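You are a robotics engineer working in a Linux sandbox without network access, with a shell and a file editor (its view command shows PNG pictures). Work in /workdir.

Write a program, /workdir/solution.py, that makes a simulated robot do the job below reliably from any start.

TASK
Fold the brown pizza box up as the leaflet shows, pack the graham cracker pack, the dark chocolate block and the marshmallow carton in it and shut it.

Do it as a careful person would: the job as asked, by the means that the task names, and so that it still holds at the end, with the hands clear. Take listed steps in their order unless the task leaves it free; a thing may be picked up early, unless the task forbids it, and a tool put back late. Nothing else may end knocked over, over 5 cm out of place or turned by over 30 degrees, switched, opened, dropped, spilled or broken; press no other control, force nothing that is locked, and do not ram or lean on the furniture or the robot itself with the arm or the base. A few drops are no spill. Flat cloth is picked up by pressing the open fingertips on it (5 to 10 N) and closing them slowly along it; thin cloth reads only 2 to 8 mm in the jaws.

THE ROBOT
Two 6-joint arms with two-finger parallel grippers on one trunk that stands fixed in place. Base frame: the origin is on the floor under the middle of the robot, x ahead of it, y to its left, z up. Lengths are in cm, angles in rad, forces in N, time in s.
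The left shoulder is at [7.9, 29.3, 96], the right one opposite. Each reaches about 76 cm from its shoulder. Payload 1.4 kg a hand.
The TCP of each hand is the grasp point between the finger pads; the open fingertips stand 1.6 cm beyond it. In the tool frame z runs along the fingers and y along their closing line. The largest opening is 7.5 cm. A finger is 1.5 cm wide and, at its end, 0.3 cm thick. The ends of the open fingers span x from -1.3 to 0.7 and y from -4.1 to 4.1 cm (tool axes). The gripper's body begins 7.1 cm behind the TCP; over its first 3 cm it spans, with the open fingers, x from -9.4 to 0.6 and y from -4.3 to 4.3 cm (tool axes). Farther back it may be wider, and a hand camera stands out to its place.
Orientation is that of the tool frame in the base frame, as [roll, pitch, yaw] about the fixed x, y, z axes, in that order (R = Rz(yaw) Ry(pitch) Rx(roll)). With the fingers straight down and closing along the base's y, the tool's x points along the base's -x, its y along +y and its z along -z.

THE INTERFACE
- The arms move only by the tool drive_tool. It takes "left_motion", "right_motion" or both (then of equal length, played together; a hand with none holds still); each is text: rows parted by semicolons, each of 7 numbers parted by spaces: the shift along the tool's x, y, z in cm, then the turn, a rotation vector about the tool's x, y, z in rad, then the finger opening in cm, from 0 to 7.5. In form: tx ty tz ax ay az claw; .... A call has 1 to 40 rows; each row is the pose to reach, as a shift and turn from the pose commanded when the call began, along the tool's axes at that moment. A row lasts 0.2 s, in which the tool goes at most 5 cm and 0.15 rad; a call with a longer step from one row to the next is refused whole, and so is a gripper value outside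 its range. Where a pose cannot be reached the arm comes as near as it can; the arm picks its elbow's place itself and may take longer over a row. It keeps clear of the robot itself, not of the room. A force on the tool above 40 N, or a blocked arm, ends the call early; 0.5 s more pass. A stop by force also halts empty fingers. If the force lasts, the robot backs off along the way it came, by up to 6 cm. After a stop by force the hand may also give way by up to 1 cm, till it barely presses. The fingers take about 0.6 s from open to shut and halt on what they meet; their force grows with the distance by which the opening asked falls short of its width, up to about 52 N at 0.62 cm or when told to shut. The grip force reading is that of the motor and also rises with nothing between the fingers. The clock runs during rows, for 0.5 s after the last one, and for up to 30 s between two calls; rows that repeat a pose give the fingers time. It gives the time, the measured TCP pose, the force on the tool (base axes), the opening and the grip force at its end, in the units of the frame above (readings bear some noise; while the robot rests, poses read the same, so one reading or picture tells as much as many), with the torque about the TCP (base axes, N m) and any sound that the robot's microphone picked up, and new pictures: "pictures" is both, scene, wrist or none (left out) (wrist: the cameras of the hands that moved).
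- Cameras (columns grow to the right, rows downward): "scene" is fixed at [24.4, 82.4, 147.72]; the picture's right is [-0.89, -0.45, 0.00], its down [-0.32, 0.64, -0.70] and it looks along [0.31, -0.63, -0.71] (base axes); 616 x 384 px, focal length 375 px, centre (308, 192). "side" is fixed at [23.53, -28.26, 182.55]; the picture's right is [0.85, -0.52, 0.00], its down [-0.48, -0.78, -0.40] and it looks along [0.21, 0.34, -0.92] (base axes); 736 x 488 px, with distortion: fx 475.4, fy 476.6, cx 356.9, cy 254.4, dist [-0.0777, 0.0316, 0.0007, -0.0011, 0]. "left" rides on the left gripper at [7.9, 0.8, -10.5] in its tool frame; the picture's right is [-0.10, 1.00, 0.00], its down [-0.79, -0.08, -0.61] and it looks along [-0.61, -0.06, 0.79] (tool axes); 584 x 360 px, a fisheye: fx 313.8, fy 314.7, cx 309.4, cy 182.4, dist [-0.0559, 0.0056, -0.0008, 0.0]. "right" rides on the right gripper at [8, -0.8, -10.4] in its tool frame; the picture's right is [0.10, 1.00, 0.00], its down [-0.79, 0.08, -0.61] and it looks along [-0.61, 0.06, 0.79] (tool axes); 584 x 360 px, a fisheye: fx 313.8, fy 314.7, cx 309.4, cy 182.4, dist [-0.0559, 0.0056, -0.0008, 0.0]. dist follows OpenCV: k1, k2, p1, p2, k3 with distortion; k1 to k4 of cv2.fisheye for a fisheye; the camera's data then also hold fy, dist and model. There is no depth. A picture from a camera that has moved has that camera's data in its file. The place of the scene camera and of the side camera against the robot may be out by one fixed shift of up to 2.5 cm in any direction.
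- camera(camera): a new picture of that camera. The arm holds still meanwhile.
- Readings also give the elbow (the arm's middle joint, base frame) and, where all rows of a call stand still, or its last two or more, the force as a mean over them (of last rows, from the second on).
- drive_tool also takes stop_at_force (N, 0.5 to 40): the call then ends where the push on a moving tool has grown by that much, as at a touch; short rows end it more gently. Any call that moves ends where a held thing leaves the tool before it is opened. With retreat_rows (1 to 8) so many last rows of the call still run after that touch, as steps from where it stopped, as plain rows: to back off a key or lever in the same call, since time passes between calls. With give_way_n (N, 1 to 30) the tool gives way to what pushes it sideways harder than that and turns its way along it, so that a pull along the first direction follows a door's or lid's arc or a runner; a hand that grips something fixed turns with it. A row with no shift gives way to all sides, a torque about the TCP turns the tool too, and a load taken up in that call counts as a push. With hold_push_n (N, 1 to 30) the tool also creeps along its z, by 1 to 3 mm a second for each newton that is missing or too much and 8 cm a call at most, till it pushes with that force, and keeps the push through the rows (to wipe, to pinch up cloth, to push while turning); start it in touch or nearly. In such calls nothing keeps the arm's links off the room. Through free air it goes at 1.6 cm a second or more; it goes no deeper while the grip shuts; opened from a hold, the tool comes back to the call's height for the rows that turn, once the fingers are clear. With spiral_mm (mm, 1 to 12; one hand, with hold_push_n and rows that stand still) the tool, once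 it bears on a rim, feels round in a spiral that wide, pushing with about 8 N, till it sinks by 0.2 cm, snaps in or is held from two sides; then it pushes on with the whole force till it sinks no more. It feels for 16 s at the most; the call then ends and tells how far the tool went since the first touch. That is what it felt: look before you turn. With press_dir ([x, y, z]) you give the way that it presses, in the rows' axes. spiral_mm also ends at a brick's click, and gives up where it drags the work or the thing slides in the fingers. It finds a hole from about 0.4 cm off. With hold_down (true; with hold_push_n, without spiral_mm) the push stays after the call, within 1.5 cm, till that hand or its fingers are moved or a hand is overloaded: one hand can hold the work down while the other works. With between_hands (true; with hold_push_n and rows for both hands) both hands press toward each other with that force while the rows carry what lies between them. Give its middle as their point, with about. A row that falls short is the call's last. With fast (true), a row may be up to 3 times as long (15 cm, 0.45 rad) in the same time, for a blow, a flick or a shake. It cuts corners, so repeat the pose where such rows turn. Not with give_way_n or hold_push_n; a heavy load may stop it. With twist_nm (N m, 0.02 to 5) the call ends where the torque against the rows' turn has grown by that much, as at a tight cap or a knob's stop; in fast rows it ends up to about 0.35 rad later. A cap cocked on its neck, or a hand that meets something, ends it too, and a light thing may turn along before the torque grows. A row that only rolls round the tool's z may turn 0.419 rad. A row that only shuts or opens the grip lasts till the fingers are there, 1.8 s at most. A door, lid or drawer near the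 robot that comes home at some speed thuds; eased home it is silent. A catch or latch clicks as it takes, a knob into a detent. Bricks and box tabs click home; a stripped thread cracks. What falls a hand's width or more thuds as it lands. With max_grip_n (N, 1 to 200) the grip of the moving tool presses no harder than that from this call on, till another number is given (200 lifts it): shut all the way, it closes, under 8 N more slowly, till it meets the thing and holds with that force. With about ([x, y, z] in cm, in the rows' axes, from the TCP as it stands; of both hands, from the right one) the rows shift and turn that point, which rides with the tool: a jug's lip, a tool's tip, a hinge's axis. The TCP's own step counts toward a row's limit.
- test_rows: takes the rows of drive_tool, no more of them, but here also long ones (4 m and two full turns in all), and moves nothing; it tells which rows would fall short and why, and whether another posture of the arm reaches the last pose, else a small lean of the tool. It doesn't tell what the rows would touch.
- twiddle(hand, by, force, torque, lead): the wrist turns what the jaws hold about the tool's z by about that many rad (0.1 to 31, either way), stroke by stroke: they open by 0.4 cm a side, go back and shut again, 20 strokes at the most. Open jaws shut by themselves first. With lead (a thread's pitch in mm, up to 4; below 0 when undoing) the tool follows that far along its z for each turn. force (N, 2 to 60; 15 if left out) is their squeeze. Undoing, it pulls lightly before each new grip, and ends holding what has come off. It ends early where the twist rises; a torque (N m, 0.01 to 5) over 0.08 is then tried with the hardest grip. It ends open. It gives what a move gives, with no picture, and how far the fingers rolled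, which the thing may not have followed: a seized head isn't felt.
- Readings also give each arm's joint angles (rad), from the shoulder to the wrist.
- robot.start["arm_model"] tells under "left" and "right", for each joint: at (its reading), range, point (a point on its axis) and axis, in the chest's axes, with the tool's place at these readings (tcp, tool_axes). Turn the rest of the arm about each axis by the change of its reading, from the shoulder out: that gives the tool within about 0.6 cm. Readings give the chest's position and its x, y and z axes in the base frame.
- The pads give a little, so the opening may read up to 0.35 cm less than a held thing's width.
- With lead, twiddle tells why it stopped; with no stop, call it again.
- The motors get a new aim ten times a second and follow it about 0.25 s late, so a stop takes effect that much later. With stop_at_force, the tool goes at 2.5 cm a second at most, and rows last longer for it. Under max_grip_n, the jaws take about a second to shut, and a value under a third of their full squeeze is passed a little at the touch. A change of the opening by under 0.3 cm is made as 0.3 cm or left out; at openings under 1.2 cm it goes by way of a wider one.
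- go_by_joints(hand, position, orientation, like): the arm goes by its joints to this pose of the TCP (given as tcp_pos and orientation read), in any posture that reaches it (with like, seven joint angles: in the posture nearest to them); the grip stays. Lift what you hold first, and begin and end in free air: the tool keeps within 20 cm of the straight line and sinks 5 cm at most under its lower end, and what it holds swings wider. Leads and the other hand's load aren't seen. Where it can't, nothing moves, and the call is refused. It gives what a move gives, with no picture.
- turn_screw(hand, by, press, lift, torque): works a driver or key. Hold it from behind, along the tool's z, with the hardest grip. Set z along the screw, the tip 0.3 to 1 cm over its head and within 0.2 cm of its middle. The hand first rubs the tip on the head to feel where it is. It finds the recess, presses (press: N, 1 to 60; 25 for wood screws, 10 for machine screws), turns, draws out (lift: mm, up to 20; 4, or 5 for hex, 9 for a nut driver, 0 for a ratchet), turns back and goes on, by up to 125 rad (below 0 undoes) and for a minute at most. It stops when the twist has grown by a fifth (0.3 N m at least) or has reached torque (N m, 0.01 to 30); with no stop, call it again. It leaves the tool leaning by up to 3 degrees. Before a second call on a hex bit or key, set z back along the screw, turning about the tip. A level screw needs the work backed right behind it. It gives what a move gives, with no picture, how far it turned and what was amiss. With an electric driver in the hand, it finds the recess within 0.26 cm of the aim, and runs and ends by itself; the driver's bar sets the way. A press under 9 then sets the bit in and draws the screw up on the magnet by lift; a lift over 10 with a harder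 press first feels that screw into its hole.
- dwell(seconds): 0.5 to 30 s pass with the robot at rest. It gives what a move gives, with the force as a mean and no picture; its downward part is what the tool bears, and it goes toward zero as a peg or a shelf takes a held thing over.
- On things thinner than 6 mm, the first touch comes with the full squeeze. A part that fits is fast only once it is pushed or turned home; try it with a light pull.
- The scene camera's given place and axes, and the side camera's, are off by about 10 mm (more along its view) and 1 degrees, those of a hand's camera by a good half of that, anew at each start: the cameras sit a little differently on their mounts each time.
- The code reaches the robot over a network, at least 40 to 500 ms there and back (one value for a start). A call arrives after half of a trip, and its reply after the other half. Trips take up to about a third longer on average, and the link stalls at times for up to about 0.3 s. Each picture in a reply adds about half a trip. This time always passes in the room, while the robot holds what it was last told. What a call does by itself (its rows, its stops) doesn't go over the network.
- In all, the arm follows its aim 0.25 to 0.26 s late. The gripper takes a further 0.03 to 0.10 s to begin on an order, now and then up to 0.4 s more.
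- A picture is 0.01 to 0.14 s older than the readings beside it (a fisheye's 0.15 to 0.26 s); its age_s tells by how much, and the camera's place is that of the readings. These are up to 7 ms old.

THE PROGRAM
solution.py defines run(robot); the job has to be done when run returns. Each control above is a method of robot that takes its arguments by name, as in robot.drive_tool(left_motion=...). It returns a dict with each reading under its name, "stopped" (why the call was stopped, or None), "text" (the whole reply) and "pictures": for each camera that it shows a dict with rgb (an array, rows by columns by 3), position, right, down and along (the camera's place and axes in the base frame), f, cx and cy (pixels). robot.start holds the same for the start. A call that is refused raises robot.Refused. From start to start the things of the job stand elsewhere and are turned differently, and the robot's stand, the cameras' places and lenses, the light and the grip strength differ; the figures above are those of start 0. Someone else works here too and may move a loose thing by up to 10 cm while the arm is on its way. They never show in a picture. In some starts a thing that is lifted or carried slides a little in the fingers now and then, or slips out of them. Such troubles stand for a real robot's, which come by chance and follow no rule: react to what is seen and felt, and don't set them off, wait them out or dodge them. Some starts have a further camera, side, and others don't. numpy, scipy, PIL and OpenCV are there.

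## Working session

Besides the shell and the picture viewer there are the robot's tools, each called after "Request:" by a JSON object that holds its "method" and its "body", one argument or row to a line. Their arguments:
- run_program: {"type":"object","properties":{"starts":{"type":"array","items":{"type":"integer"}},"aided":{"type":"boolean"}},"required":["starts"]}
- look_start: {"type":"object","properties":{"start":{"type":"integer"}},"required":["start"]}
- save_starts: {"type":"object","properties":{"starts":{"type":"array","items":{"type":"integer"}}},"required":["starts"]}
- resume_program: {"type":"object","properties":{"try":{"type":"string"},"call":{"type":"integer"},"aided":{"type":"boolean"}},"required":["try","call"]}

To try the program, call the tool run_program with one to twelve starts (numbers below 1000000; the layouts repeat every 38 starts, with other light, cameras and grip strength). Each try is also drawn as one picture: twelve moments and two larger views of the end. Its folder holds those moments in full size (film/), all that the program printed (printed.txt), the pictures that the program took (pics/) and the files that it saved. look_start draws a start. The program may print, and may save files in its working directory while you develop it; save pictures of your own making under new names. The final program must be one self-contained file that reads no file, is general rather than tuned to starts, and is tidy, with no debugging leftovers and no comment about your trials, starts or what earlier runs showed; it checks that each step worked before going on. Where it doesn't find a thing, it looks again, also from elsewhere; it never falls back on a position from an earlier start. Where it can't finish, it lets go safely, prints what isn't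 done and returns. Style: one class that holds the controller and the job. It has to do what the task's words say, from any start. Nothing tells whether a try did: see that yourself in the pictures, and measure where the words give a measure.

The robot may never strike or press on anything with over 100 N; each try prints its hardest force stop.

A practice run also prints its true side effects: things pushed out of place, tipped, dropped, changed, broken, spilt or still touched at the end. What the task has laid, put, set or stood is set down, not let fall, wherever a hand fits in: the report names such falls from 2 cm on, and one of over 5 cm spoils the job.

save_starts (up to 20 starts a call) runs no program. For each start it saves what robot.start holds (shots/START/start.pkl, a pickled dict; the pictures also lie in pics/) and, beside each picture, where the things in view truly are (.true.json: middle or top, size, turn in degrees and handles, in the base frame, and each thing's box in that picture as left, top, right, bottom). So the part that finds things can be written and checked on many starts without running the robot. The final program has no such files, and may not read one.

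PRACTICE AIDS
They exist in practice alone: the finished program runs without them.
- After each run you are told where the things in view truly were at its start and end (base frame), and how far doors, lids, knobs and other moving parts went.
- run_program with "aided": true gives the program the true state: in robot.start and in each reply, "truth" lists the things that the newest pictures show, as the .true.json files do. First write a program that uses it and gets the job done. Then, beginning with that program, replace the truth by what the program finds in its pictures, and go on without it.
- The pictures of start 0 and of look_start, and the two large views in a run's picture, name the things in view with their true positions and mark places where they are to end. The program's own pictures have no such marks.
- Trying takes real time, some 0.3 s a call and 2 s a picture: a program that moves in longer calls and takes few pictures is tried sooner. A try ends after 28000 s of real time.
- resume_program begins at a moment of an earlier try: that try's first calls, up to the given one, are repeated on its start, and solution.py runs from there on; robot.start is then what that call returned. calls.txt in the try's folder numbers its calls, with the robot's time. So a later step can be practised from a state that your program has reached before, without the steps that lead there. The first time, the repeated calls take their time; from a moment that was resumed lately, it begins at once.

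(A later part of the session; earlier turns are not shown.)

Request:
{"method": "run_program", "body": {
  "starts": [173,175,177,178,179,180,182,185,186,187],
  "aided": false
}}

```text
start 173: the program ran to its end; ended at 1941 s after 710 calls; force stops 0; side effects: none; picture: runs/087_start173/film.png
truly, at the start (base frame, cm): brown pizza box middle [44.5, 26.5, 74.1], turned 14.0 degrees; graham cracker pack middle [45.8, -20.7, 75.1], turned 113.0 degrees; brown pizza box inside top [44.4, 26.7, 74.3], turned 14.0 degrees; dark chocolate block middle [28.4, -7.9, 74.8], turned 27.0 degrees; marshmallow carton middle [50.3, -6.5, 75.3], turned 11.0 degrees; brown pizza box left side middle [33.4, 23.7, 74.1], turned to -0.0 degrees (shut 90.0, open 0.0); brown pizza box left front ear middle [36.2, 12.3, 74.1], turned to -0.0 degrees (shut 90.0, open 0.0); brown pizza box left back ear middle [30.6, 35.2, 74.1], turned to 0.0 degrees (shut 90.0, open 0.0); brown pizza box front wall middle [47.3, 14.9, 74.1], turned to -0.0 degrees (shut 90.0, open 0.0); brown pizza box back wall middle [41.6, 38.1, 74.1], turned to -0.0 degrees (shut 90.0, open 0.0); brown pizza box wall top middle [48.1, 11.9, 74.1], turned to -0.0 degrees (shut 90.0, open 0.0); brown pizza box inner wall middle [48.8, 9.0, 74.1], turned to -0.0 degrees (shut 90.0, open 0.0); brown pizza box left lid wing middle [28.7, 47.0, 74.1], turned to 0.0 degrees (shut 90.0, open 0.0); brown pizza box right side middle [55.5, 29.2, 74.1], turned to -0.0 degrees (shut 90.0, open 0.0); brown pizza box right front ear middle [58.3, 17.8, 74.1], turned to -0.0 degrees (shut 90.0, open 0.0); brown pizza box lid middle [38.8, 49.1, 74.1], turned to 0.0 degrees (shut 90.0, open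 0.0)
truly, at the end (base frame, cm): 
truly, parts that move: brown pizza box left side turns from 90 (shut) to 0 (open) degrees: -0 at the start, -0 to 148.3 on the way, 89.7 at the end; brown pizza box left front ear turns from 90 (shut) to 0 (open) degrees: -0 at the start, -27.9 to 165.3 on the way, 89.6 at the end; brown pizza box left back ear turns from 90 (shut) to 0 (open) degrees: 0 at the start, -28.2 to 165.9 on the way, 89.5 at the end; brown pizza box front wall turns from 90 (shut) to 0 (open) degrees: -0 at the start, -0.1 to 90.5 on the way, 89.6 at the end; brown pizza box back wall turns from 90 (shut) to 0 (open) degrees: -0 at the start, -0.6 to 90.4 on the way, 87.8 at the end; brown pizza box wall top turns from 90 (shut) to 0 (open) degrees: -0 at the start, -0.2 to 97 on the way, 81.3 at the end; brown pizza box inner wall turns from 90 (shut) to 0 (open) degrees: -0 at the start, -0 to 112.2 on the way, 97.9 at the end; brown pizza box left lid wing turns from 90 (shut) to 0 (open) degrees: 0 at the start, 0 to 145.1 on the way, 88.1 at the end
Starting this step afresh, as the marshmallow carton is not in the fingers as it should be.

start 175: the program ran to its end; ended at 2244 s after 823 calls; force stops 0; side effects: none; picture: runs/087_start175/film.png
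truly, at the start (base frame, cm): brown pizza box middle [40.5, 22.9, 74.1], turned -9.0 degrees; graham cracker pack middle [42.4, -11.9, 75.1], turned -128.0 degrees; brown pizza box inside top [40.5, 23.1, 74.3], turned -9.0 degrees; dark chocolate block middle [30.2, -4.0, 74.8], turned 67.0 degrees; marshmallow carton middle [57.0, -24.9, 75.3], turned -33.0 degrees; brown pizza box front wall middle [38.6, 11.1, 74.1], turned to -0.0 degrees (shut 90.0, open 0.0); brown pizza box left front ear middle [27.3, 13.1, 74.1], turned to -0.0 degrees (shut 90.0, open 0.0); brown pizza box left side middle [29.2, 24.7, 74.1], turned to -0.0 degrees (shut 90.0, open 0.0); brown pizza box wall top middle [38.1, 8.1, 74.1], turned to -0.0 degrees (shut 90.0, open 0.0); brown pizza box inner wall middle [37.6, 5.1, 74.1], turned to -0.0 degrees (shut 90.0, open 0.0); brown pizza box right front ear middle [49.9, 9.5, 74.1], turned to -0.0 degrees (shut 90.0, open 0.0); brown pizza box right side middle [51.7, 21.1, 74.1], turned to -0.0 degrees (shut 90.0, open 0.0); brown pizza box back wall middle [42.4, 34.7, 74.1], turned to -0.0 degrees (shut 90.0, open 0.0); brown pizza box left back ear middle [31.1, 36.3, 74.1], turned to 0.0 degrees (shut 90.0, open 0.0); brown pizza box right back ear middle [53.6, 32.7, 74.1], turned to 0.0 degrees (shut 90.0, open 0.0); leaflet middle [69.3, 23.3, 87.3], turned -92.0 degrees
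truly, at the end (base frame, cm): 
truly, parts that move: brown pizza box front wall turns from 90 (shut) to 0 (open) degrees: -0 at the start, -0.1 to 90.6 on the way, 89.6 at the end; brown pizza box left front ear turns from 90 (shut) to 0 (open) degrees: -0 at the start, -35.6 to 165 on the way, 89.6 at the end; brown pizza box left side turns from 90 (shut) to 0 (open) degrees: -0 at the start, -0 to 150.2 on the way, 89.7 at the end; brown pizza box wall top turns from 90 (shut) to 0 (open) degrees: -0 at the start, -0.1 to 97.1 on the way, 81 at the end; brown pizza box inner wall turns from 90 (shut) to 0 (open) degrees: -0 at the start, -0 to 111.5 on the way, 98.2 at the end; brown pizza box right front ear turns from 90 (shut) to 0 (open) degrees: -0 at the start, -20.3 to 164.6 on the way, 89.6 at the end; brown pizza box right side turns from 90 (shut) to 0 (open) degrees: -0 at the start, -0 to 145.2 on the way, 89.7 at the end; brown pizza box back wall turns from 90 (shut) to 0 (open) degrees: -0 at the start, -0.7 to 90.4 on the way, 87.8 at the end
Starting this step afresh, as the graham cracker pack is not in the fingers as it should be.

start 177: the program ran to its end; ended at 1963 s after 736 calls; force stops 0; side effects: none; picture: runs/087_start177/film.png
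truly, at the start (base frame, cm): brown pizza box middle [41.4, 19.2, 74.1], turned 31.0 degrees; graham cracker pack middle [28.7, -17.1, 75.1], turned 88.0 degrees; brown pizza box inside top [41.3, 19.3, 74.3], turned 31.0 degrees; dark chocolate block middle [52.0, -19.4, 74.8], turned -150.0 degrees; marshmallow carton middle [37.7, -15.4, 75.3], turned 105.0 degrees; brown pizza box left side middle [31.6, 13.3, 74.1], turned to 0.0 degrees (shut 90.0, open 0.0); brown pizza box left front ear middle [37.7, 3.2, 74.1], turned to -0.0 degrees (shut 90.0, open 0.0); brown pizza box left back ear middle [25.6, 23.4, 74.1], turned to 0.0 degrees (shut 90.0, open 0.0); brown pizza box front wall middle [47.6, 8.9, 74.1], turned to -0.0 degrees (shut 90.0, open 0.0); brown pizza box back wall middle [35.3, 29.4, 74.1], turned to -0.0 degrees (shut 90.0, open 0.0); brown pizza box wall top middle [49.1, 6.3, 74.1], turned to -0.0 degrees (shut 90.0, open 0.0); brown pizza box inner wall middle [50.7, 3.7, 74.1], turned to -0.0 degrees (shut 90.0, open 0.0); brown pizza box right side middle [51.2, 25.0, 74.1], turned to -0.0 degrees (shut 90.0, open 0.0); brown pizza box left lid wing middle [20.4, 34.1, 74.1], turned to 0.0 degrees (shut 90.0, open 0.0); brown pizza box right front ear middle [57.2, 14.9, 74.1], turned to -0.0 degrees (shut 90.0, open 0.0); brown pizza box right back ear middle [45.1, 35.1, 74.1], turned to 0.0 degrees (shut 90.0, open 0.0)
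truly, at the end (base frame, cm): brown pizza box middle [43.1, 1.9, 74.1], turned 9.0 degrees
truly, parts that move: brown pizza box left side turns from 90 (shut) to 0 (open) degrees: 0 at the start, 0 to 149.1 on the way, 89.7 at the end; brown pizza box left front ear turns from 90 (shut) to 0 (open) degrees: -0 at the start, -30.8 to 165.6 on the way, 89.6 at the end; brown pizza box left back ear turns from 90 (shut) to 0 (open) degrees: 0 at the start, -31.3 to 165.5 on the way, 89.5 at the end; brown pizza box front wall turns from 90 (shut) to 0 (open) degrees: -0 at the start, -0.5 to 90.6 on the way, 89.6 at the end; brown pizza box back wall turns from 90 (shut) to 0 (open) degrees: -0 at the start, -0.8 to 90.5 on the way, 87.8 at the end; brown pizza box wall top turns from 90 (shut) to 0 (open) degrees: -0 at the start, -0.3 to 97 on the way, 81.5 at the end; brown pizza box inner wall turns from 90 (shut) to 0 (open) degrees: -0 at the start, -0 to 108.5 on the way, 97.7 at the end; brown pizza box right side turns from 90 (shut) to 0 (open) degrees: -0 at the start, -0 to 145 on the way, 89.7 at the end

start 178: the program ran to its end; ended at 2079 s after 791 calls; force stops 0; side effects: none; picture: runs/087_start178/film.png
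truly, at the start (base frame, cm): brown pizza box middle [46.1, 12.2, 74.1], turned -8.0 degrees; graham cracker pack middle [32.6, -22.9, 75.1], turned 39.0 degrees; brown pizza box inside top [46.1, 12.4, 74.3], turned -8.0 degrees; dark chocolate block middle [45.4, -21.1, 74.8], turned 72.0 degrees; marshmallow carton middle [58.3, -14.7, 75.3], turned -89.0 degrees; brown pizza box left side middle [34.8, 13.9, 74.1], turned to -0.0 degrees (shut 90.0, open 0.0); brown pizza box left front ear middle [33.1, 2.2, 74.1], turned to -0.0 degrees (shut 90.0, open 0.0); brown pizza box front wall middle [44.4, 0.4, 74.1], turned to -0.0 degrees (shut 90.0, open 0.0); brown pizza box left back ear middle [36.5, 25.5, 74.1], turned to 0.0 degrees (shut 90.0, open 0.0); brown pizza box wall top middle [43.9, -2.7, 74.1], turned to -0.0 degrees (shut 90.0, open 0.0); brown pizza box inner wall middle [43.5, -5.7, 74.1], turned to -0.0 degrees (shut 90.0, open 0.0); brown pizza box back wall middle [47.9, 24.0, 74.1], turned to -0.0 degrees (shut 90.0, open 0.0); brown pizza box right side middle [57.4, 10.5, 74.1], turned to -0.0 degrees (shut 90.0, open 0.0); brown pizza box right front ear middle [55.7, -1.1, 74.1], turned to -0.0 degrees (shut 90.0, open 0.0); brown pizza box left lid wing middle [39.3, 37.1, 74.1], turned to 0.0 degrees (shut 90.0, open 0.0); brown pizza box right back ear middle [59.1, 22.2, 74.1], turned to 0.0 degrees (shut 90.0, open 0.0)
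truly, at the end (base frame, cm): 
truly, parts that move: brown pizza box left side turns from 90 (shut) to 0 (open) degrees: -0 at the start, -0 to 148.4 on the way, 89.5 at the end; brown pizza box left front ear turns from 90 (shut) to 0 (open) degrees: -0 at the start, -28.2 to 165.5 on the way, 89.6 at the end; brown pizza box front wall turns from 90 (shut) to 0 (open) degrees: -0 at the start, -0.1 to 90.5 on the way, 89.6 at the end; brown pizza box left back ear turns from 90 (shut) to 0 (open) degrees: 0 at the start, -28.6 to 166 on the way, 89.6 at the end; brown pizza box wall top turns from 90 (shut) to 0 (open) degrees: -0 at the start, -0.1 to 97.3 on the way, 80.9 at the end; brown pizza box inner wall turns from 90 (shut) to 0 (open) degrees: -0 at the start, -0 to 112.5 on the way, 98.3 at the end; brown pizza box back wall turns from 90 (shut) to 0 (open) degrees: -0 at the start, -1.5 to 90.5 on the way, 89.8 at the end; brown pizza box right side turns from 90 (shut) to 0 (open) degrees: -0 at the start, -0 to 144.8 on the way, 89.5 at the end

start 179: the program ran to its end; ended at 2132 s after 711 calls; force stops 0; side effects: none; picture: runs/087_start179/film.png
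truly, at the start (base frame, cm): brown pizza box middle [47.5, 2.0, 74.1], turned 3.0 degrees; graham cracker pack middle [47.9, -31.6, 75.1], turned 151.0 degrees; brown pizza box inside top [47.5, 2.2, 74.3], turned 3.0 degrees; dark chocolate block middle [71.4, -25.3, 74.8], turned -174.0 degrees; marshmallow carton middle [61.0, -21.4, 75.3], turned -103.0 degrees; brown pizza box left front ear middle [36.7, -10.3, 74.1], turned to -0.0 degrees (shut 90.0, open 0.0); brown pizza box inner wall middle [48.4, -16.0, 74.1], turned to -0.0 degrees (shut 90.0, open 0.0); brown pizza box left side middle [36.1, 1.5, 74.1], turned to -0.0 degrees (shut 90.0, open 0.0); brown pizza box left back ear middle [35.6, 13.2, 74.1], turned to 0.0 degrees (shut 90.0, open 0.0); brown pizza box wall top middle [48.2, -13.0, 74.1], turned to -0.0 degrees (shut 90.0, open 0.0); brown pizza box front wall middle [48.1, -9.9, 74.1], turned to -0.0 degrees (shut 90.0, open 0.0); brown pizza box left lid wing middle [36.0, 25.2, 74.1], turned to 0.0 degrees (shut 90.0, open 0.0); brown pizza box back wall middle [46.9, 13.9, 74.1], turned to -0.0 degrees (shut 90.0, open 0.0); brown pizza box right front ear middle [59.5, -9.2, 74.1], turned to -0.0 degrees (shut 90.0, open 0.0); brown pizza box lid middle [46.4, 25.3, 74.1], turned to 0.0 degrees (shut 90.0, open 0.0); brown pizza box right side middle [58.9, 2.6, 74.1], turned to -0.0 degrees (shut 90.0, open 0.0)
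truly, at the end (base frame, cm): brown pizza box middle [44.5, 4.1, 74.1], turned 34.0 degrees
truly, parts that move: brown pizza box left front ear turns from 90 (shut) to 0 (open) degrees: -0 at the start, -27.8 to 165.1 on the way, 89.6 at the end; brown pizza box inner wall turns from 90 (shut) to 0 (open) degrees: -0 at the start, -0 to 112.6 on the way, 98 at the end; brown pizza box left side turns from 90 (shut) to 0 (open) degrees: -0 at the start, -0 to 148.2 on the way, 89.5 at the end; brown pizza box left back ear turns from 90 (shut) to 0 (open) degrees: 0 at the start, -27.8 to 164.4 on the way, 89.6 at the end; brown pizza box wall top turns from 90 (shut) to 0 (open) degrees: -0 at the start, -0.2 to 97.7 on the way, 81.2 at the end; brown pizza box front wall turns from 90 (shut) to 0 (open) degrees: -0 at the start, -0.1 to 90.5 on the way, 89.6 at the end; brown pizza box left lid wing turns from 90 (shut) to 0 (open) degrees: 0 at the start, 0 to 148.9 on the way, 89 at the end; brown pizza box back wall turns from 90 (shut) to 0 (open) degrees: -0 at the start, -0.4 to 90.5 on the way, 89.6 at the end

start 180: the program ran to its end; ended at 2372 s after 875 calls; force stops 0; side effects: none; picture: runs/087_start180/film.png
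truly, at the start (base frame, cm): brown pizza box middle [34.9, -3.3, 74.1], turned 11.0 degrees; graham cracker pack middle [30.1, -33.3, 75.1], turned -115.0 degrees; brown pizza box inside top [34.9, -3.1, 74.3], turned 11.0 degrees; dark chocolate block middle [52.8, -18.2, 74.8], turned -128.0 degrees; marshmallow carton middle [48.9, -38.7, 75.3], turned 76.0 degrees; brown pizza box left side middle [23.7, -5.5, 74.1], turned to 0.0 degrees (shut 90.0, open 0.0); brown pizza box left back ear middle [21.4, 6.0, 74.1], turned to 0.0 degrees (shut 90.0, open 0.0); brown pizza box back wall middle [32.6, 8.4, 74.1], turned to -0.0 degrees (shut 90.0, open 0.0); brown pizza box left front ear middle [26.0, -17.0, 74.1], turned to -0.0 degrees (shut 90.0, open 0.0); brown pizza box front wall middle [37.2, -15.0, 74.1], turned to -0.0 degrees (shut 90.0, open 0.0); brown pizza box right side middle [46.1, -1.0, 74.1], turned to -0.0 degrees (shut 90.0, open 0.0); brown pizza box wall top middle [37.9, -18.0, 74.1], turned to -0.0 degrees (shut 90.0, open 0.0); brown pizza box right back ear middle [43.8, 10.5, 74.1], turned to 0.0 degrees (shut 90.0, open 0.0); brown pizza box left lid wing middle [20.1, 17.9, 74.1], turned to 0.0 degrees (shut 90.0, open 0.0); brown pizza box lid middle [30.3, 19.6, 74.1], turned to 0.0 degrees (shut 90.0, open 0.0); brown pizza box inner wall middle [38.5, -21.0, 74.1], turned to -0.0 degrees (shut 90.0, open 0.0)
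truly, at the end (base frame, cm): brown pizza box middle [43.0, 5.6, 74.1], turned 34.0 degrees; graham cracker pack middle [40.0, 9.9, 75.4], turned -145.0 degrees; brown pizza box inside top [42.9, 5.8, 74.3], turned 34.0 degrees; dark chocolate block middle [45.2, 1.8, 75.1], turned -146.0 degrees; marshmallow carton middle [43.2, 5.3, 75.6], turned 36.0 degrees; brown pizza box lid flap middle [26.4, 30.1, 85.9], turned to 65.5 degrees (shut 90.0, open 0.0); brown pizza box lid middle [30.6, 23.9, 79.4], turned to 17.0 degrees (shut 90.0, open 0.0); brown pizza box left lid wing middle [24.1, 18.7, 81.5], turned to 86.6 degrees (shut 90.0, open 0.0); brown pizza box right lid wing middle [37.8, 27.9, 81.5], turned to 91.1 degrees (shut 90.0, open 0.0)
truly, parts that move: brown pizza box left side turns from 90 (shut) to 0 (open) degrees: 0 at the start, 0 to 148.3 on the way, 88.7 at the end; brown pizza box left back ear turns from 90 (shut) to 0 (open) degrees: 0 at the start, -28.1 to 165.4 on the way, 87.4 at the end; brown pizza box back wall turns from 90 (shut) to 0 (open) degrees: -0 at the start, -0.4 to 81.4 on the way, 11.7 at the end; brown pizza box left front ear turns from 90 (shut) to 0 (open) degrees: -0 at the start, -27.8 to 165.6 on the way, 89.6 at the end; brown pizza box front wall turns from 90 (shut) to 0 (open) degrees: -0 at the start, -0.1 to 90.5 on the way, 89.6 at the end; brown pizza box right side turns from 90 (shut) to 0 (open) degrees: -0 at the start, -0 to 145.5 on the way, 88.7 at the end; brown pizza box wall top turns from 90 (shut) to 0 (open) degrees: -0 at the start, -0.2 to 97.2 on the way, 80.2 at the end; brown pizza box right back ear turns from 90 (shut) to 0 (open) degrees: 0 at the start, -21.4 to 170.6 on the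 way, 89.1 at the end
Starting this step afresh, as the right arm stopped: stopped in row 3 (right hand): the arm was blocked (hand on something outside); the commanded pose is now the measured one.
Starting this step afresh, as the right fingers have missed the card.
Starting this step afresh, as no free way for the left arm.
Starting this step afresh, as no free way for the left arm.
Starting this step afresh, as no free way for the left arm.
Starting this step afresh, as no free way for the left arm.
Starting this step afresh, as no free way for the left arm.
Starting this step afresh, as no free way for the left arm.
Starting this step afresh, as no free way for the left arm.
Giving up, as the lid does not stay folded. Not done: shutting the lid.

start 182: the program ran to its end; ended at 1932 s after 674 calls; force stops 0; side effects: none; picture: runs/087_start182/film.png
truly, at the start (base frame, cm): brown pizza box middle [41.2, 12.8, 74.1], turned 21.0 degrees; graham cracker pack middle [35.3, -22.3, 75.1], turned -32.0 degrees; brown pizza box inside top [41.1, 13.0, 74.3], turned 21.0 degrees; dark chocolate block middle [65.4, -22.6, 74.8], turned 163.0 degrees; marshmallow carton middle [60.9, -8.3, 75.3], turned -40.0 degrees; brown pizza box left side middle [30.5, 8.8, 74.1], turned to 0.0 degrees (shut 90.0, open 0.0); brown pizza box left back ear middle [26.3, 19.8, 74.1], turned to 0.0 degrees (shut 90.0, open 0.0); brown pizza box back wall middle [36.9, 24.0, 74.1], turned to -0.0 degrees (shut 90.0, open 0.0); brown pizza box left front ear middle [34.7, -2.2, 74.1], turned to -0.0 degrees (shut 90.0, open 0.0); brown pizza box front wall middle [45.4, 1.7, 74.1], turned to -0.0 degrees (shut 90.0, open 0.0); brown pizza box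 left lid wing middle [23.1, 31.3, 74.1], turned to 0.0 degrees (shut 90.0, open 0.0); brown pizza box wall top middle [46.5, -1.2, 74.1], turned to -0.0 degrees (shut 90.0, open 0.0); brown pizza box right side middle [51.8, 16.9, 74.1], turned to -0.0 degrees (shut 90.0, open 0.0); brown pizza box lid middle [32.9, 34.6, 74.1], turned to -0.0 degrees (shut 90.0, open 0.0); brown pizza box right back ear middle [47.7, 27.9, 74.1], turned to 0.0 degrees (shut 90.0, open 0.0); brown pizza box inner wall middle [47.6, -4.1, 74.1], turned to -0.0 degrees (shut 90.0, open 0.0)
truly, at the end (base frame, cm): brown pizza box middle [44.9, 6.9, 74.1], turned 33.0 degrees; brown pizza box back wall middle [39.9, 14.7, 76.9], turned to 87.8 degrees (shut 90.0, open 0.0); brown pizza box left back ear middle [35.3, 11.2, 76.9], turned to 89.7 degrees (shut 90.0, open 0.0)
truly, parts that move: brown pizza box left side turns from 90 (shut) to 0 (open) degrees: 0 at the start, 0 to 148.3 on the way, 89.7 at the end; brown pizza box left back ear turns from 90 (shut) to 0 (open) degrees: 0 at the start, -28.5 to 165.8 on the way, 89.7 at the end; brown pizza box back wall turns from 90 (shut) to 0 (open) degrees: -0 at the start, -0.4 to 90.5 on the way, 87.8 at the end; brown pizza box left front ear turns from 90 (shut) to 0 (open) degrees: -0 at the start, -28 to 165.5 on the way, 89.6 at the end; brown pizza box front wall turns from 90 (shut) to 0 (open) degrees: -0 at the start, -0.6 to 90.5 on the way, 89.6 at the end; brown pizza box left lid wing turns from 90 (shut) to 0 (open) degrees: 0 at the start, 0 to 149.2 on the way, 89.1 at the end; brown pizza box wall top turns from 90 (shut) to 0 (open) degrees: -0 at the start, -0.2 to 97.1 on the way, 80.2 at the end;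 brown pizza box right side turns from 90 (shut) to 0 (open) degrees: -0 at the start, -0 to 146.2 on the way, 89.7 at the end
Starting this step afresh, as the right arm stopped: stopped in row 1 (right hand): the held thing left the tool; the commanded pose is now the measured one.
Starting this step afresh, as the right arm stopped: out of reach.

start 185: the program ran to its end; ended at 1929 s after 721 calls; force stops 0; side effects: none; picture: runs/087_start185/film.png
truly, at the start (base frame, cm): brown pizza box middle [41.4, 27.1, 74.1], turned -13.0 degrees; graham cracker pack middle [37.7, -23.9, 75.1], turned 129.0 degrees; brown pizza box inside top [41.4, 27.2, 74.3], turned -13.0 degrees; dark chocolate block middle [40.3, -4.1, 74.8], turned 125.0 degrees; marshmallow carton middle [64.8, -17.0, 75.3], turned 64.0 degrees; brown pizza box left front ear middle [27.7, 18.1, 74.1], turned to -0.0 degrees (shut 90.0, open 0.0); brown pizza box wall top middle [38.1, 12.4, 74.1], turned to -0.0 degrees (shut 90.0, open 0.0); brown pizza box inner wall middle [37.4, 9.5, 74.1], turned to -0.0 degrees (shut 90.0, open 0.0); brown pizza box front wall middle [38.8, 15.4, 74.1], turned to -0.0 degrees (shut 90.0, open 0.0); brown pizza box left side middle [30.2, 29.6, 74.1], turned to -0.0 degrees (shut 90.0, open 0.0); brown pizza box right front ear middle [49.9, 13.1, 74.1], turned to -0.0 degrees (shut 90.0, open 0.0); brown pizza box right side middle [52.5, 24.6, 74.1], turned to -0.0 degrees (shut 90.0, open 0.0); brown pizza box left back ear middle [32.8, 41.1, 74.1], turned to 0.0 degrees (shut 90.0, open 0.0); brown pizza box back wall middle [44.0, 38.7, 74.1], turned to -0.0 degrees (shut 90.0, open 0.0); brown pizza box right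 back ear middle [55.1, 36.0, 74.1], turned to 0.0 degrees (shut 90.0, open 0.0); brown pizza box left lid wing middle [36.5, 52.5, 74.1], turned to 0.0 degrees (shut 90.0, open 0.0)
truly, at the end (base frame, cm): 
truly, parts that move: brown pizza box left front ear turns from 90 (shut) to 0 (open) degrees: -0 at the start, -27.7 to 166.3 on the way, 89.6 at the end; brown pizza box wall top turns from 90 (shut) to 0 (open) degrees: -0 at the start, -0.2 to 97.1 on the way, 81.2 at the end; brown pizza box inner wall turns from 90 (shut) to 0 (open) degrees: -0 at the start, -0 to 113.6 on the way, 98 at the end; brown pizza box front wall turns from 90 (shut) to 0 (open) degrees: -0 at the start, -0.7 to 90.5 on the way, 89.6 at the end; brown pizza box left side turns from 90 (shut) to 0 (open) degrees: -0 at the start, -0 to 147.9 on the way, 89.5 at the end; brown pizza box right front ear turns from 90 (shut) to 0 (open) degrees: -0 at the start, -23 to 167.4 on the way, 89.6 at the end; brown pizza box right side turns from 90 (shut) to 0 (open) degrees: -0 at the start, -0 to 146.2 on the way, 89.5 at the end; brown pizza box left back ear turns from 90 (shut) to 0 (open) degrees: 0 at the start, -27.8 to 165.3 on the way, 89.5 at the end

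start 186: the program ran to its end; ended at 1886 s after 713 calls; force stops 0; side effects: none; picture: runs/087_start186/film.png
truly, at the start (base frame, cm): brown pizza box middle [35.8, 21.2, 74.1], turned -23.0 degrees; graham cracker pack middle [26.3, -4.7, 75.1], turned -73.0 degrees; brown pizza box inside top [35.9, 21.4, 74.3], turned -23.0 degrees; dark chocolate block middle [37.1, -14.4, 74.8], turned 78.0 degrees; marshmallow carton middle [54.1, -17.6, 75.3], turned 31.0 degrees; brown pizza box front wall middle [31.2, 10.2, 74.1], turned to -0.0 degrees (shut 90.0, open 0.0); brown pizza box wall top middle [30.1, 7.4, 74.1], turned to -0.0 degrees (shut 90.0, open 0.0); brown pizza box left front ear middle [20.8, 14.8, 74.1], turned to -0.0 degrees (shut 90.0, open 0.0); brown pizza box left side middle [25.3, 25.6, 74.1], turned to -0.0 degrees (shut 90.0, open 0.0); brown pizza box inner wall middle [28.9, 4.5, 74.1], turned to -0.0 degrees (shut 90.0, open 0.0); brown pizza box right front ear middle [41.8, 6.0, 74.1], turned to -0.0 degrees (shut 90.0, open 0.0); brown pizza box right side middle [46.4, 16.8, 74.1], turned to -0.0 degrees (shut 90.0, open 0.0); brown pizza box back wall middle [40.4, 32.2, 74.1], turned to -0.0 degrees (shut 90.0, open 0.0); brown pizza box left back ear middle [29.9, 36.5, 74.1], turned to 0.0 degrees (shut 90.0, open 0.0); brown pizza box right back ear middle [50.9, 27.7, 74.1], turned to 0.0 degrees (shut 90.0, open 0.0); brown pizza box lid middle [44.8, 42.7, 74.1], turned to 0.0 degrees (shut 90.0, open 0.0)
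truly, at the end (base frame, cm): brown pizza box wall top middle [46.6, -10.2, 79.7], turned to 80.6 degrees (shut 90.0, open 0.0)
truly, parts that move: brown pizza box front wall turns from 90 (shut) to 0 (open) degrees: -0 at the start, -0.1 to 90.5 on the way, 89.6 at the end; brown pizza box wall top turns from 90 (shut) to 0 (open) degrees: -0 at the start, -0.2 to 97.1 on the way, 80.6 at the end; brown pizza box left front ear turns from 90 (shut) to 0 (open) degrees: -0 at the start, -28.2 to 164.8 on the way, 89.6 at the end; brown pizza box left side turns from 90 (shut) to 0 (open) degrees: -0 at the start, -0 to 148.4 on the way, 89.5 at the end; brown pizza box inner wall turns from 90 (shut) to 0 (open) degrees: -0 at the start, -0 to 112.4 on the way, 98.6 at the end; brown pizza box right front ear turns from 90 (shut) to 0 (open) degrees: -0 at the start, -20 to 167.5 on the way, 89.6 at the end; brown pizza box right side turns from 90 (shut) to 0 (open) degrees: -0 at the start, -0 to 145.1 on the way, 89.5 at the end; brown pizza box back wall turns from 90 (shut) to 0 (open) degrees: -0 at the start, -1.1 to 90.5 on the way, 89.9 at the end

start 187: the program ran to its end; ended at 149 s after 65 calls; force stops 0; side effects: none; picture: runs/087_start187/film.png
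truly, at the start (base frame, cm): brown pizza box middle [42.3, 20.1, 74.1], turned -1.0 degrees; graham cracker pack middle [43.7, -22.3, 75.1], turned 87.0 degrees; brown pizza box inside top [42.3, 20.2, 74.3], turned -1.0 degrees; dark chocolate block middle [68.4, -4.0, 74.8], turned -36.0 degrees; marshmallow carton middle [56.6, -17.1, 75.3], turned 66.0 degrees; brown pizza box left side middle [30.8, 20.2, 74.1], turned to -0.0 degrees (shut 90.0, open 0.0); brown pizza box left front ear middle [30.7, 8.5, 74.1], turned to -0.0 degrees (shut 90.0, open 0.0); brown pizza box front wall middle [42.1, 8.1, 74.1], turned to -0.0 degrees (shut 90.0, open 0.0); brown pizza box wall top middle [42.1, 5.1, 74.1], turned to -0.0 degrees (shut 90.0, open 0.0); brown pizza box left back ear middle [31.0, 32.0, 74.1], turned to 0.0 degrees (shut 90.0, open 0.0); brown pizza box inner wall middle [42.0, 2.0, 74.1], turned to -0.0 degrees (shut 90.0, open 0.0); brown pizza box back wall middle [42.4, 32.0, 74.1], turned to -0.0 degrees (shut 90.0, open 0.0); brown pizza box right side middle [53.7, 19.9, 74.1], turned to -0.0 degrees (shut 90.0, open 0.0); brown pizza box right front ear middle [53.5, 8.2, 74.1], turned to -0.0 degrees (shut 90.0, open 0.0); brown pizza box left lid wing middle [32.2, 43.9, 74.1], turned to 0.0 degrees (shut 90.0, open 0.0); brown pizza box right back ear middle [53.8, 31.7, 74.1], turned to 0.0 degrees (shut 90.0, open 0.0)
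truly, at the end (base frame, cm): brown pizza box middle [42.3, 20.1, 74.1], turned -1.0 degrees; graham cracker pack middle [43.7, -22.3, 75.1], turned 87.0 degrees; brown pizza box inside top [42.3, 20.2, 74.3], turned -1.0 degrees; dark chocolate block middle [68.4, -4.0, 74.8], turned -36.0 degrees; marshmallow carton middle [56.6, -17.1, 75.3], turned 66.0 degrees; brown pizza box left lid wing middle [32.2, 43.9, 74.1], turned to 0.0 degrees (shut 90.0, open 0.0); brown pizza box left back ear middle [31.0, 32.0, 74.1], turned to 0.0 degrees (shut 90.0, open 0.0); brown pizza box lid middle [42.6, 43.4, 74.1], turned to 0.0 degrees (shut 90.0, open 0.0); brown pizza box lid flap middle [42.7, 54.3, 74.1], turned to 0.0 degrees (shut 90.0, open 0.0); brown pizza box back wall middle [42.4, 32.0, 74.1], turned to -0.0 degrees (shut 90.0, open 0.0); brown pizza box left side middle [30.8, 20.2, 74.1], turned to -0.0 degrees (shut 90.0, open 0.0); brown pizza box right lid wing middle [52.9, 43.6, 74.1], turned to 0.0 degrees (shut 90.0, open 0.0); brown pizza box right back ear middle [53.8, 31.7, 74.1], turned to 0.0 degrees (shut 90.0, open 0.0)
truly, parts that move: brown pizza box left side turns from 90 (shut) to 0 (open) degrees: -0 at the start, -0 to -0 on the way, -0 at the end; brown pizza box left front ear turns from 90 (shut) to 0 (open) degrees: -0 at the start, -0 to -0 on the way, -0 at the end; brown pizza box front wall turns from 90 (shut) to 0 (open) degrees: -0 at the start, -0 to -0 on the way, -0 at the end; brown pizza box wall top turns from 90 (shut) to 0 (open) degrees: -0 at the start, -0 to -0 on the way, -0 at the end; brown pizza box left back ear turns from 90 (shut) to 0 (open) degrees: 0 at the start, 0 to 0 on the way, 0 at the end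; brown pizza box inner wall turns from 90 (shut) to 0 (open) degrees: -0 at the start, -0 to -0 on the way, -0 at the end; brown pizza box back wall turns from 90 (shut) to 0 (open) degrees: -0 at the start, -0 to -0 on the way, -0 at the end; brown pizza box right side turns from 90 (shut) to 0 (open) degrees: -0 at the start, -0 to -0 on the way, -0 at the end
Giving up, as the left camera does not agree with the others. Not done: finding the things, making room, raising the near side, raising the far side, creasing the near side, creasing the far side, loosening the inner wall, folding the near front ear, folding the far front ear, locking the front wall, folding the near back ear, folding the far back ear, raising the back wall, folding the near wing, folding the far wing, folding the lid flap, setting the box to be packed, packing the dark chocolate block, packing the marshmallow carton, packing the graham cracker pack, checking what is packed, shutting the lid.
```

```bash
cd /workdir; cat src/j_shut.py; ls runs/087_start187/pics | grep png | tr '\n' ' '
```

```text
    def lid_stages(self):
        """States of the closing lid, with how far from its hinge it is pushed, and the opening of the pushing hand."""
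        first = np.array([self.folds[name] for name in LID[:2]])
        stages = np.array([(48, 13, 15, 2), (72, 17, 13.5, 3), (89, 22, 11.5, 4), (89.5, 38, 9, 6), (89.8, 50, 6.8, 6.5), (90, 59, 5.1, 6.5)], float)
        stages = np.r_[[(*first, np.interp(first.sum(), [60, 150], [15, 8]), 2)], stages[(stages[:, :2].sum(1) > first.sum() + 12) | (stages[:, 0] == 90)]]
        return self.posed(LID[:2], stages), stages[:, 2], stages[:, 3]

    @staticmethod
    def on_face(name, folds, place, reach):
        """A point on the outer face of a panel of the lid, so far from its crease, and the way into that face."""
        Rp, tp = panel_frames(folds)[name]
        return tp + Rp @ (place, PANELS[name][2] + reach, -CARD / 2), Rp[:, 2]

    def tuck_stages(self):
        """States of the lid as its flap is tucked in: where the inner and the outer finger lie, the hand's roll and the push."""
        # the lid's crease and the flap's, how far from the edge the inner and the outer finger lie, the push on the lid and on the flap
        rest = min(self.folds['lid flap'], 72)
        stages = np.array([(48, rest - 25, 3, 4.2, 0, 0), (60, rest - 15, 3, 3.8, .7, 0), (66, 85, 3.5, 3.4, 1, 2),
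                           (68, 110, 4, 3.4, 1, 3), (73, 107, 4, 3.4, 1, 3), (77, 102, 4, 3.2, 1, 2.5)])
        states = self.posed(LID, np.c_[np.full(len(stages), 90), stages[:, :2]])
        tops, downs = map(np.array, zip(*(self.on_face('lid', folds, 0, width_of('lid') - inner) for folds, inner in zip(states, stages[:, 2]))))
        faces, backs = map(np.array, zip(*(self.on_face('lid flap', folds, 0, outer) for folds, outer in zip(states, stages[:, 3]))))
        return states, tops, faces, np.degrees(np.arctan2(*(tops - faces).T[:0:-1])), stages[:, 4:5] * downs + stages[:, 5:] * backs

    def plan_shut(self, name):
        """Chooses the hands and postures for shutting the lid; gives the cost and the choice."""
        states, reaches, gaps = self.lid_stages()
        skew, pitch, finger = grid((-15, 0, 15), range(-30, 41, 10), (1, -1))
        R = np.stack([straddling(Y, skew, roll, pitch, finger) for roll in np.interp(reaches, [5, 14], [41, 28])], 1)
        tips = np.array([self.on_face(name, folds, 0, reach)[0] for folds, reach in zip(states, reaches)]) + Y
        order = np.r_[0, :len(states)]
        path = np.tile(tips[order], (len(R), 1, 1))
        path[:, 0] += 1.5 * Y - 6 * R[:, 0, :, 2]
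        tucked, tops, _, rolls, _ = self.tuck_stages()
        ways = skews, pitches, fingers = grid((-10, 0, 10), range(-20, 31, 5), (1, -1))
        axes = np.stack([straddling(-Y, skews, roll, pitches, fingers) for roll in (12, *rolls, *STOP_ROLLS[::-1])], 1)
        spots, widths = np.r_[[(0, -4, 5.8)], tops, STOP_WAY[::-1]], np.r_[7.5, [5.5] * len(tops), [0] * len(STOP_WAY)]
        passed = [{**tucked[0], name: 90}, *tucked] + tucked[:1] * len(STOP_WAY)
        options = []
        for hand in HANDS:
            behind = self.postures(hand, path, R[:, order], gaps[order], (pitch / 25) ** 2 + (skew / 15) ** 2, states[:1] + states, LID,
                                   at=pad(gaps[order], -finger[:, None]), stepwise=True)
            ahead = self.postures(OTHER[hand], spots, axes, widths, (pitches / 15) ** 2 + (skews / 8) ** 2, passed, PANELS,
                                  at=pad(widths, -fingers[:, None]), stepwise=True)
            total, i, j = self.best_pair(behind, ahead)
            if i is not None:
                options.append((total, hand, R[i], finger[i], [way[j] for way in ways]))
        return self.cheapest(options)

    def shut_lid(self, name, hand, R, finger, ahead):
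        """One hand pushes the lid over and then backs the box; the other stops it from sliding and tucks the flap in."""
        states, reaches, gaps = self.lid_stages()
        spots, ways = zip(*(self.on_face('lid', folds, 0, reach) for folds, reach in zip(states, reaches)))
        tips = np.array([just_touching('lid', folds, spot, A, gap, -way, -finger) for folds, spot, A, way, gap in zip(states, spots, R, ways, gaps)])
        forces = np.array([way * max(0, .3 * (folds['lid'] - 10)) / reach for folds, way, reach in zip(states, ways, reaches)])
        at, other, stop, axes = pad(gaps, -finger), OTHER[hand], STOP_WAY[0], straddling(-Y, ahead[0], STOP_ROLLS, *ahead[1:])
        self.hover(other, stop - 2 * Y + 5 * Z, axes[0], 0)
        self.move(other, [stop - 2 * Y, stop], axes[0], 0, speed=1.5)
        self.busy.add(other)
        self.hover(hand, tips[0] + 2.5 * Y - 6 * R[0, :, 2], R[0], gaps[0], at[0])
        self.move(hand, tips[0] + 2.5 * Y, R[0], gaps[0], at=at[0])
        for k in range(len(states)):
            self.move(hand, [tips[k]] * 2, R[k], gaps[k], forces[k], at[k], 1.2)
        for crease in LID[:2]:
            self.assume(crease, states[-2][crease], 5)
        self.busy = {hand}
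        self.move(other, STOP_WAY[1:], axes[1:], 0)
        self.tuck_flap(other, *ahead)

    def tuck_flap(self, hand, skew, pitch, finger):
        """Straddles the lid's front edge, folds the flap in with the outer finger and leads it down into the box."""
        for top, face, roll, force in zip(*self.tuck_stages()[1:]):
            gap, R = min(7.5, length(top - face)), straddling(-Y, skew, roll, pitch, finger)
            if not force.any():
                self.hover(hand, top - 5 * R[:, 2], R, gap, pad(gap, -finger))
            self.move(hand, [face] * 2, R, gap, force, pad(gap, finger), .8)
        R, gaps = straddling(-Y, skew, 12, pitch, finger), np.array([gap, gap, 7.5, 7.5])
        self.move(hand, [top] * 4, R, gaps, -2 * Z, pad(gaps, -finger), 1)
        top[2] = 5.8
        self.move(hand, [top] * 2, R, 7.5, -8 * Z, pad(7.5, -finger), 1)
        self.call('dwell', seconds=30)
        self.withdraw(OTHER[hand], 14)
        self.move(hand, [top + .5 * Z, top + 2 * Z], R, 7.5, at=pad(7.5, -finger), speed=.5)
        self.withdraw(hand, 14)
000_left.png 000_right.png 000_scene.png 000_side.png 006_scene.png 007_side.png 010_right.png 012_right.png 016_left.png 019_left.png 022_left.png 025_left.png 028_right.png 032_right.png 036_left.png 039_left.png 041_left.png 045_left.png 048_left.png 050_left.png 053_left.png 056_left.png 059_scene.png 060_side.png 062_left.png 065_left.png 067_left.png 070_left.png 072_left.png 075_left.png 077_left.png 080_left.png 
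```

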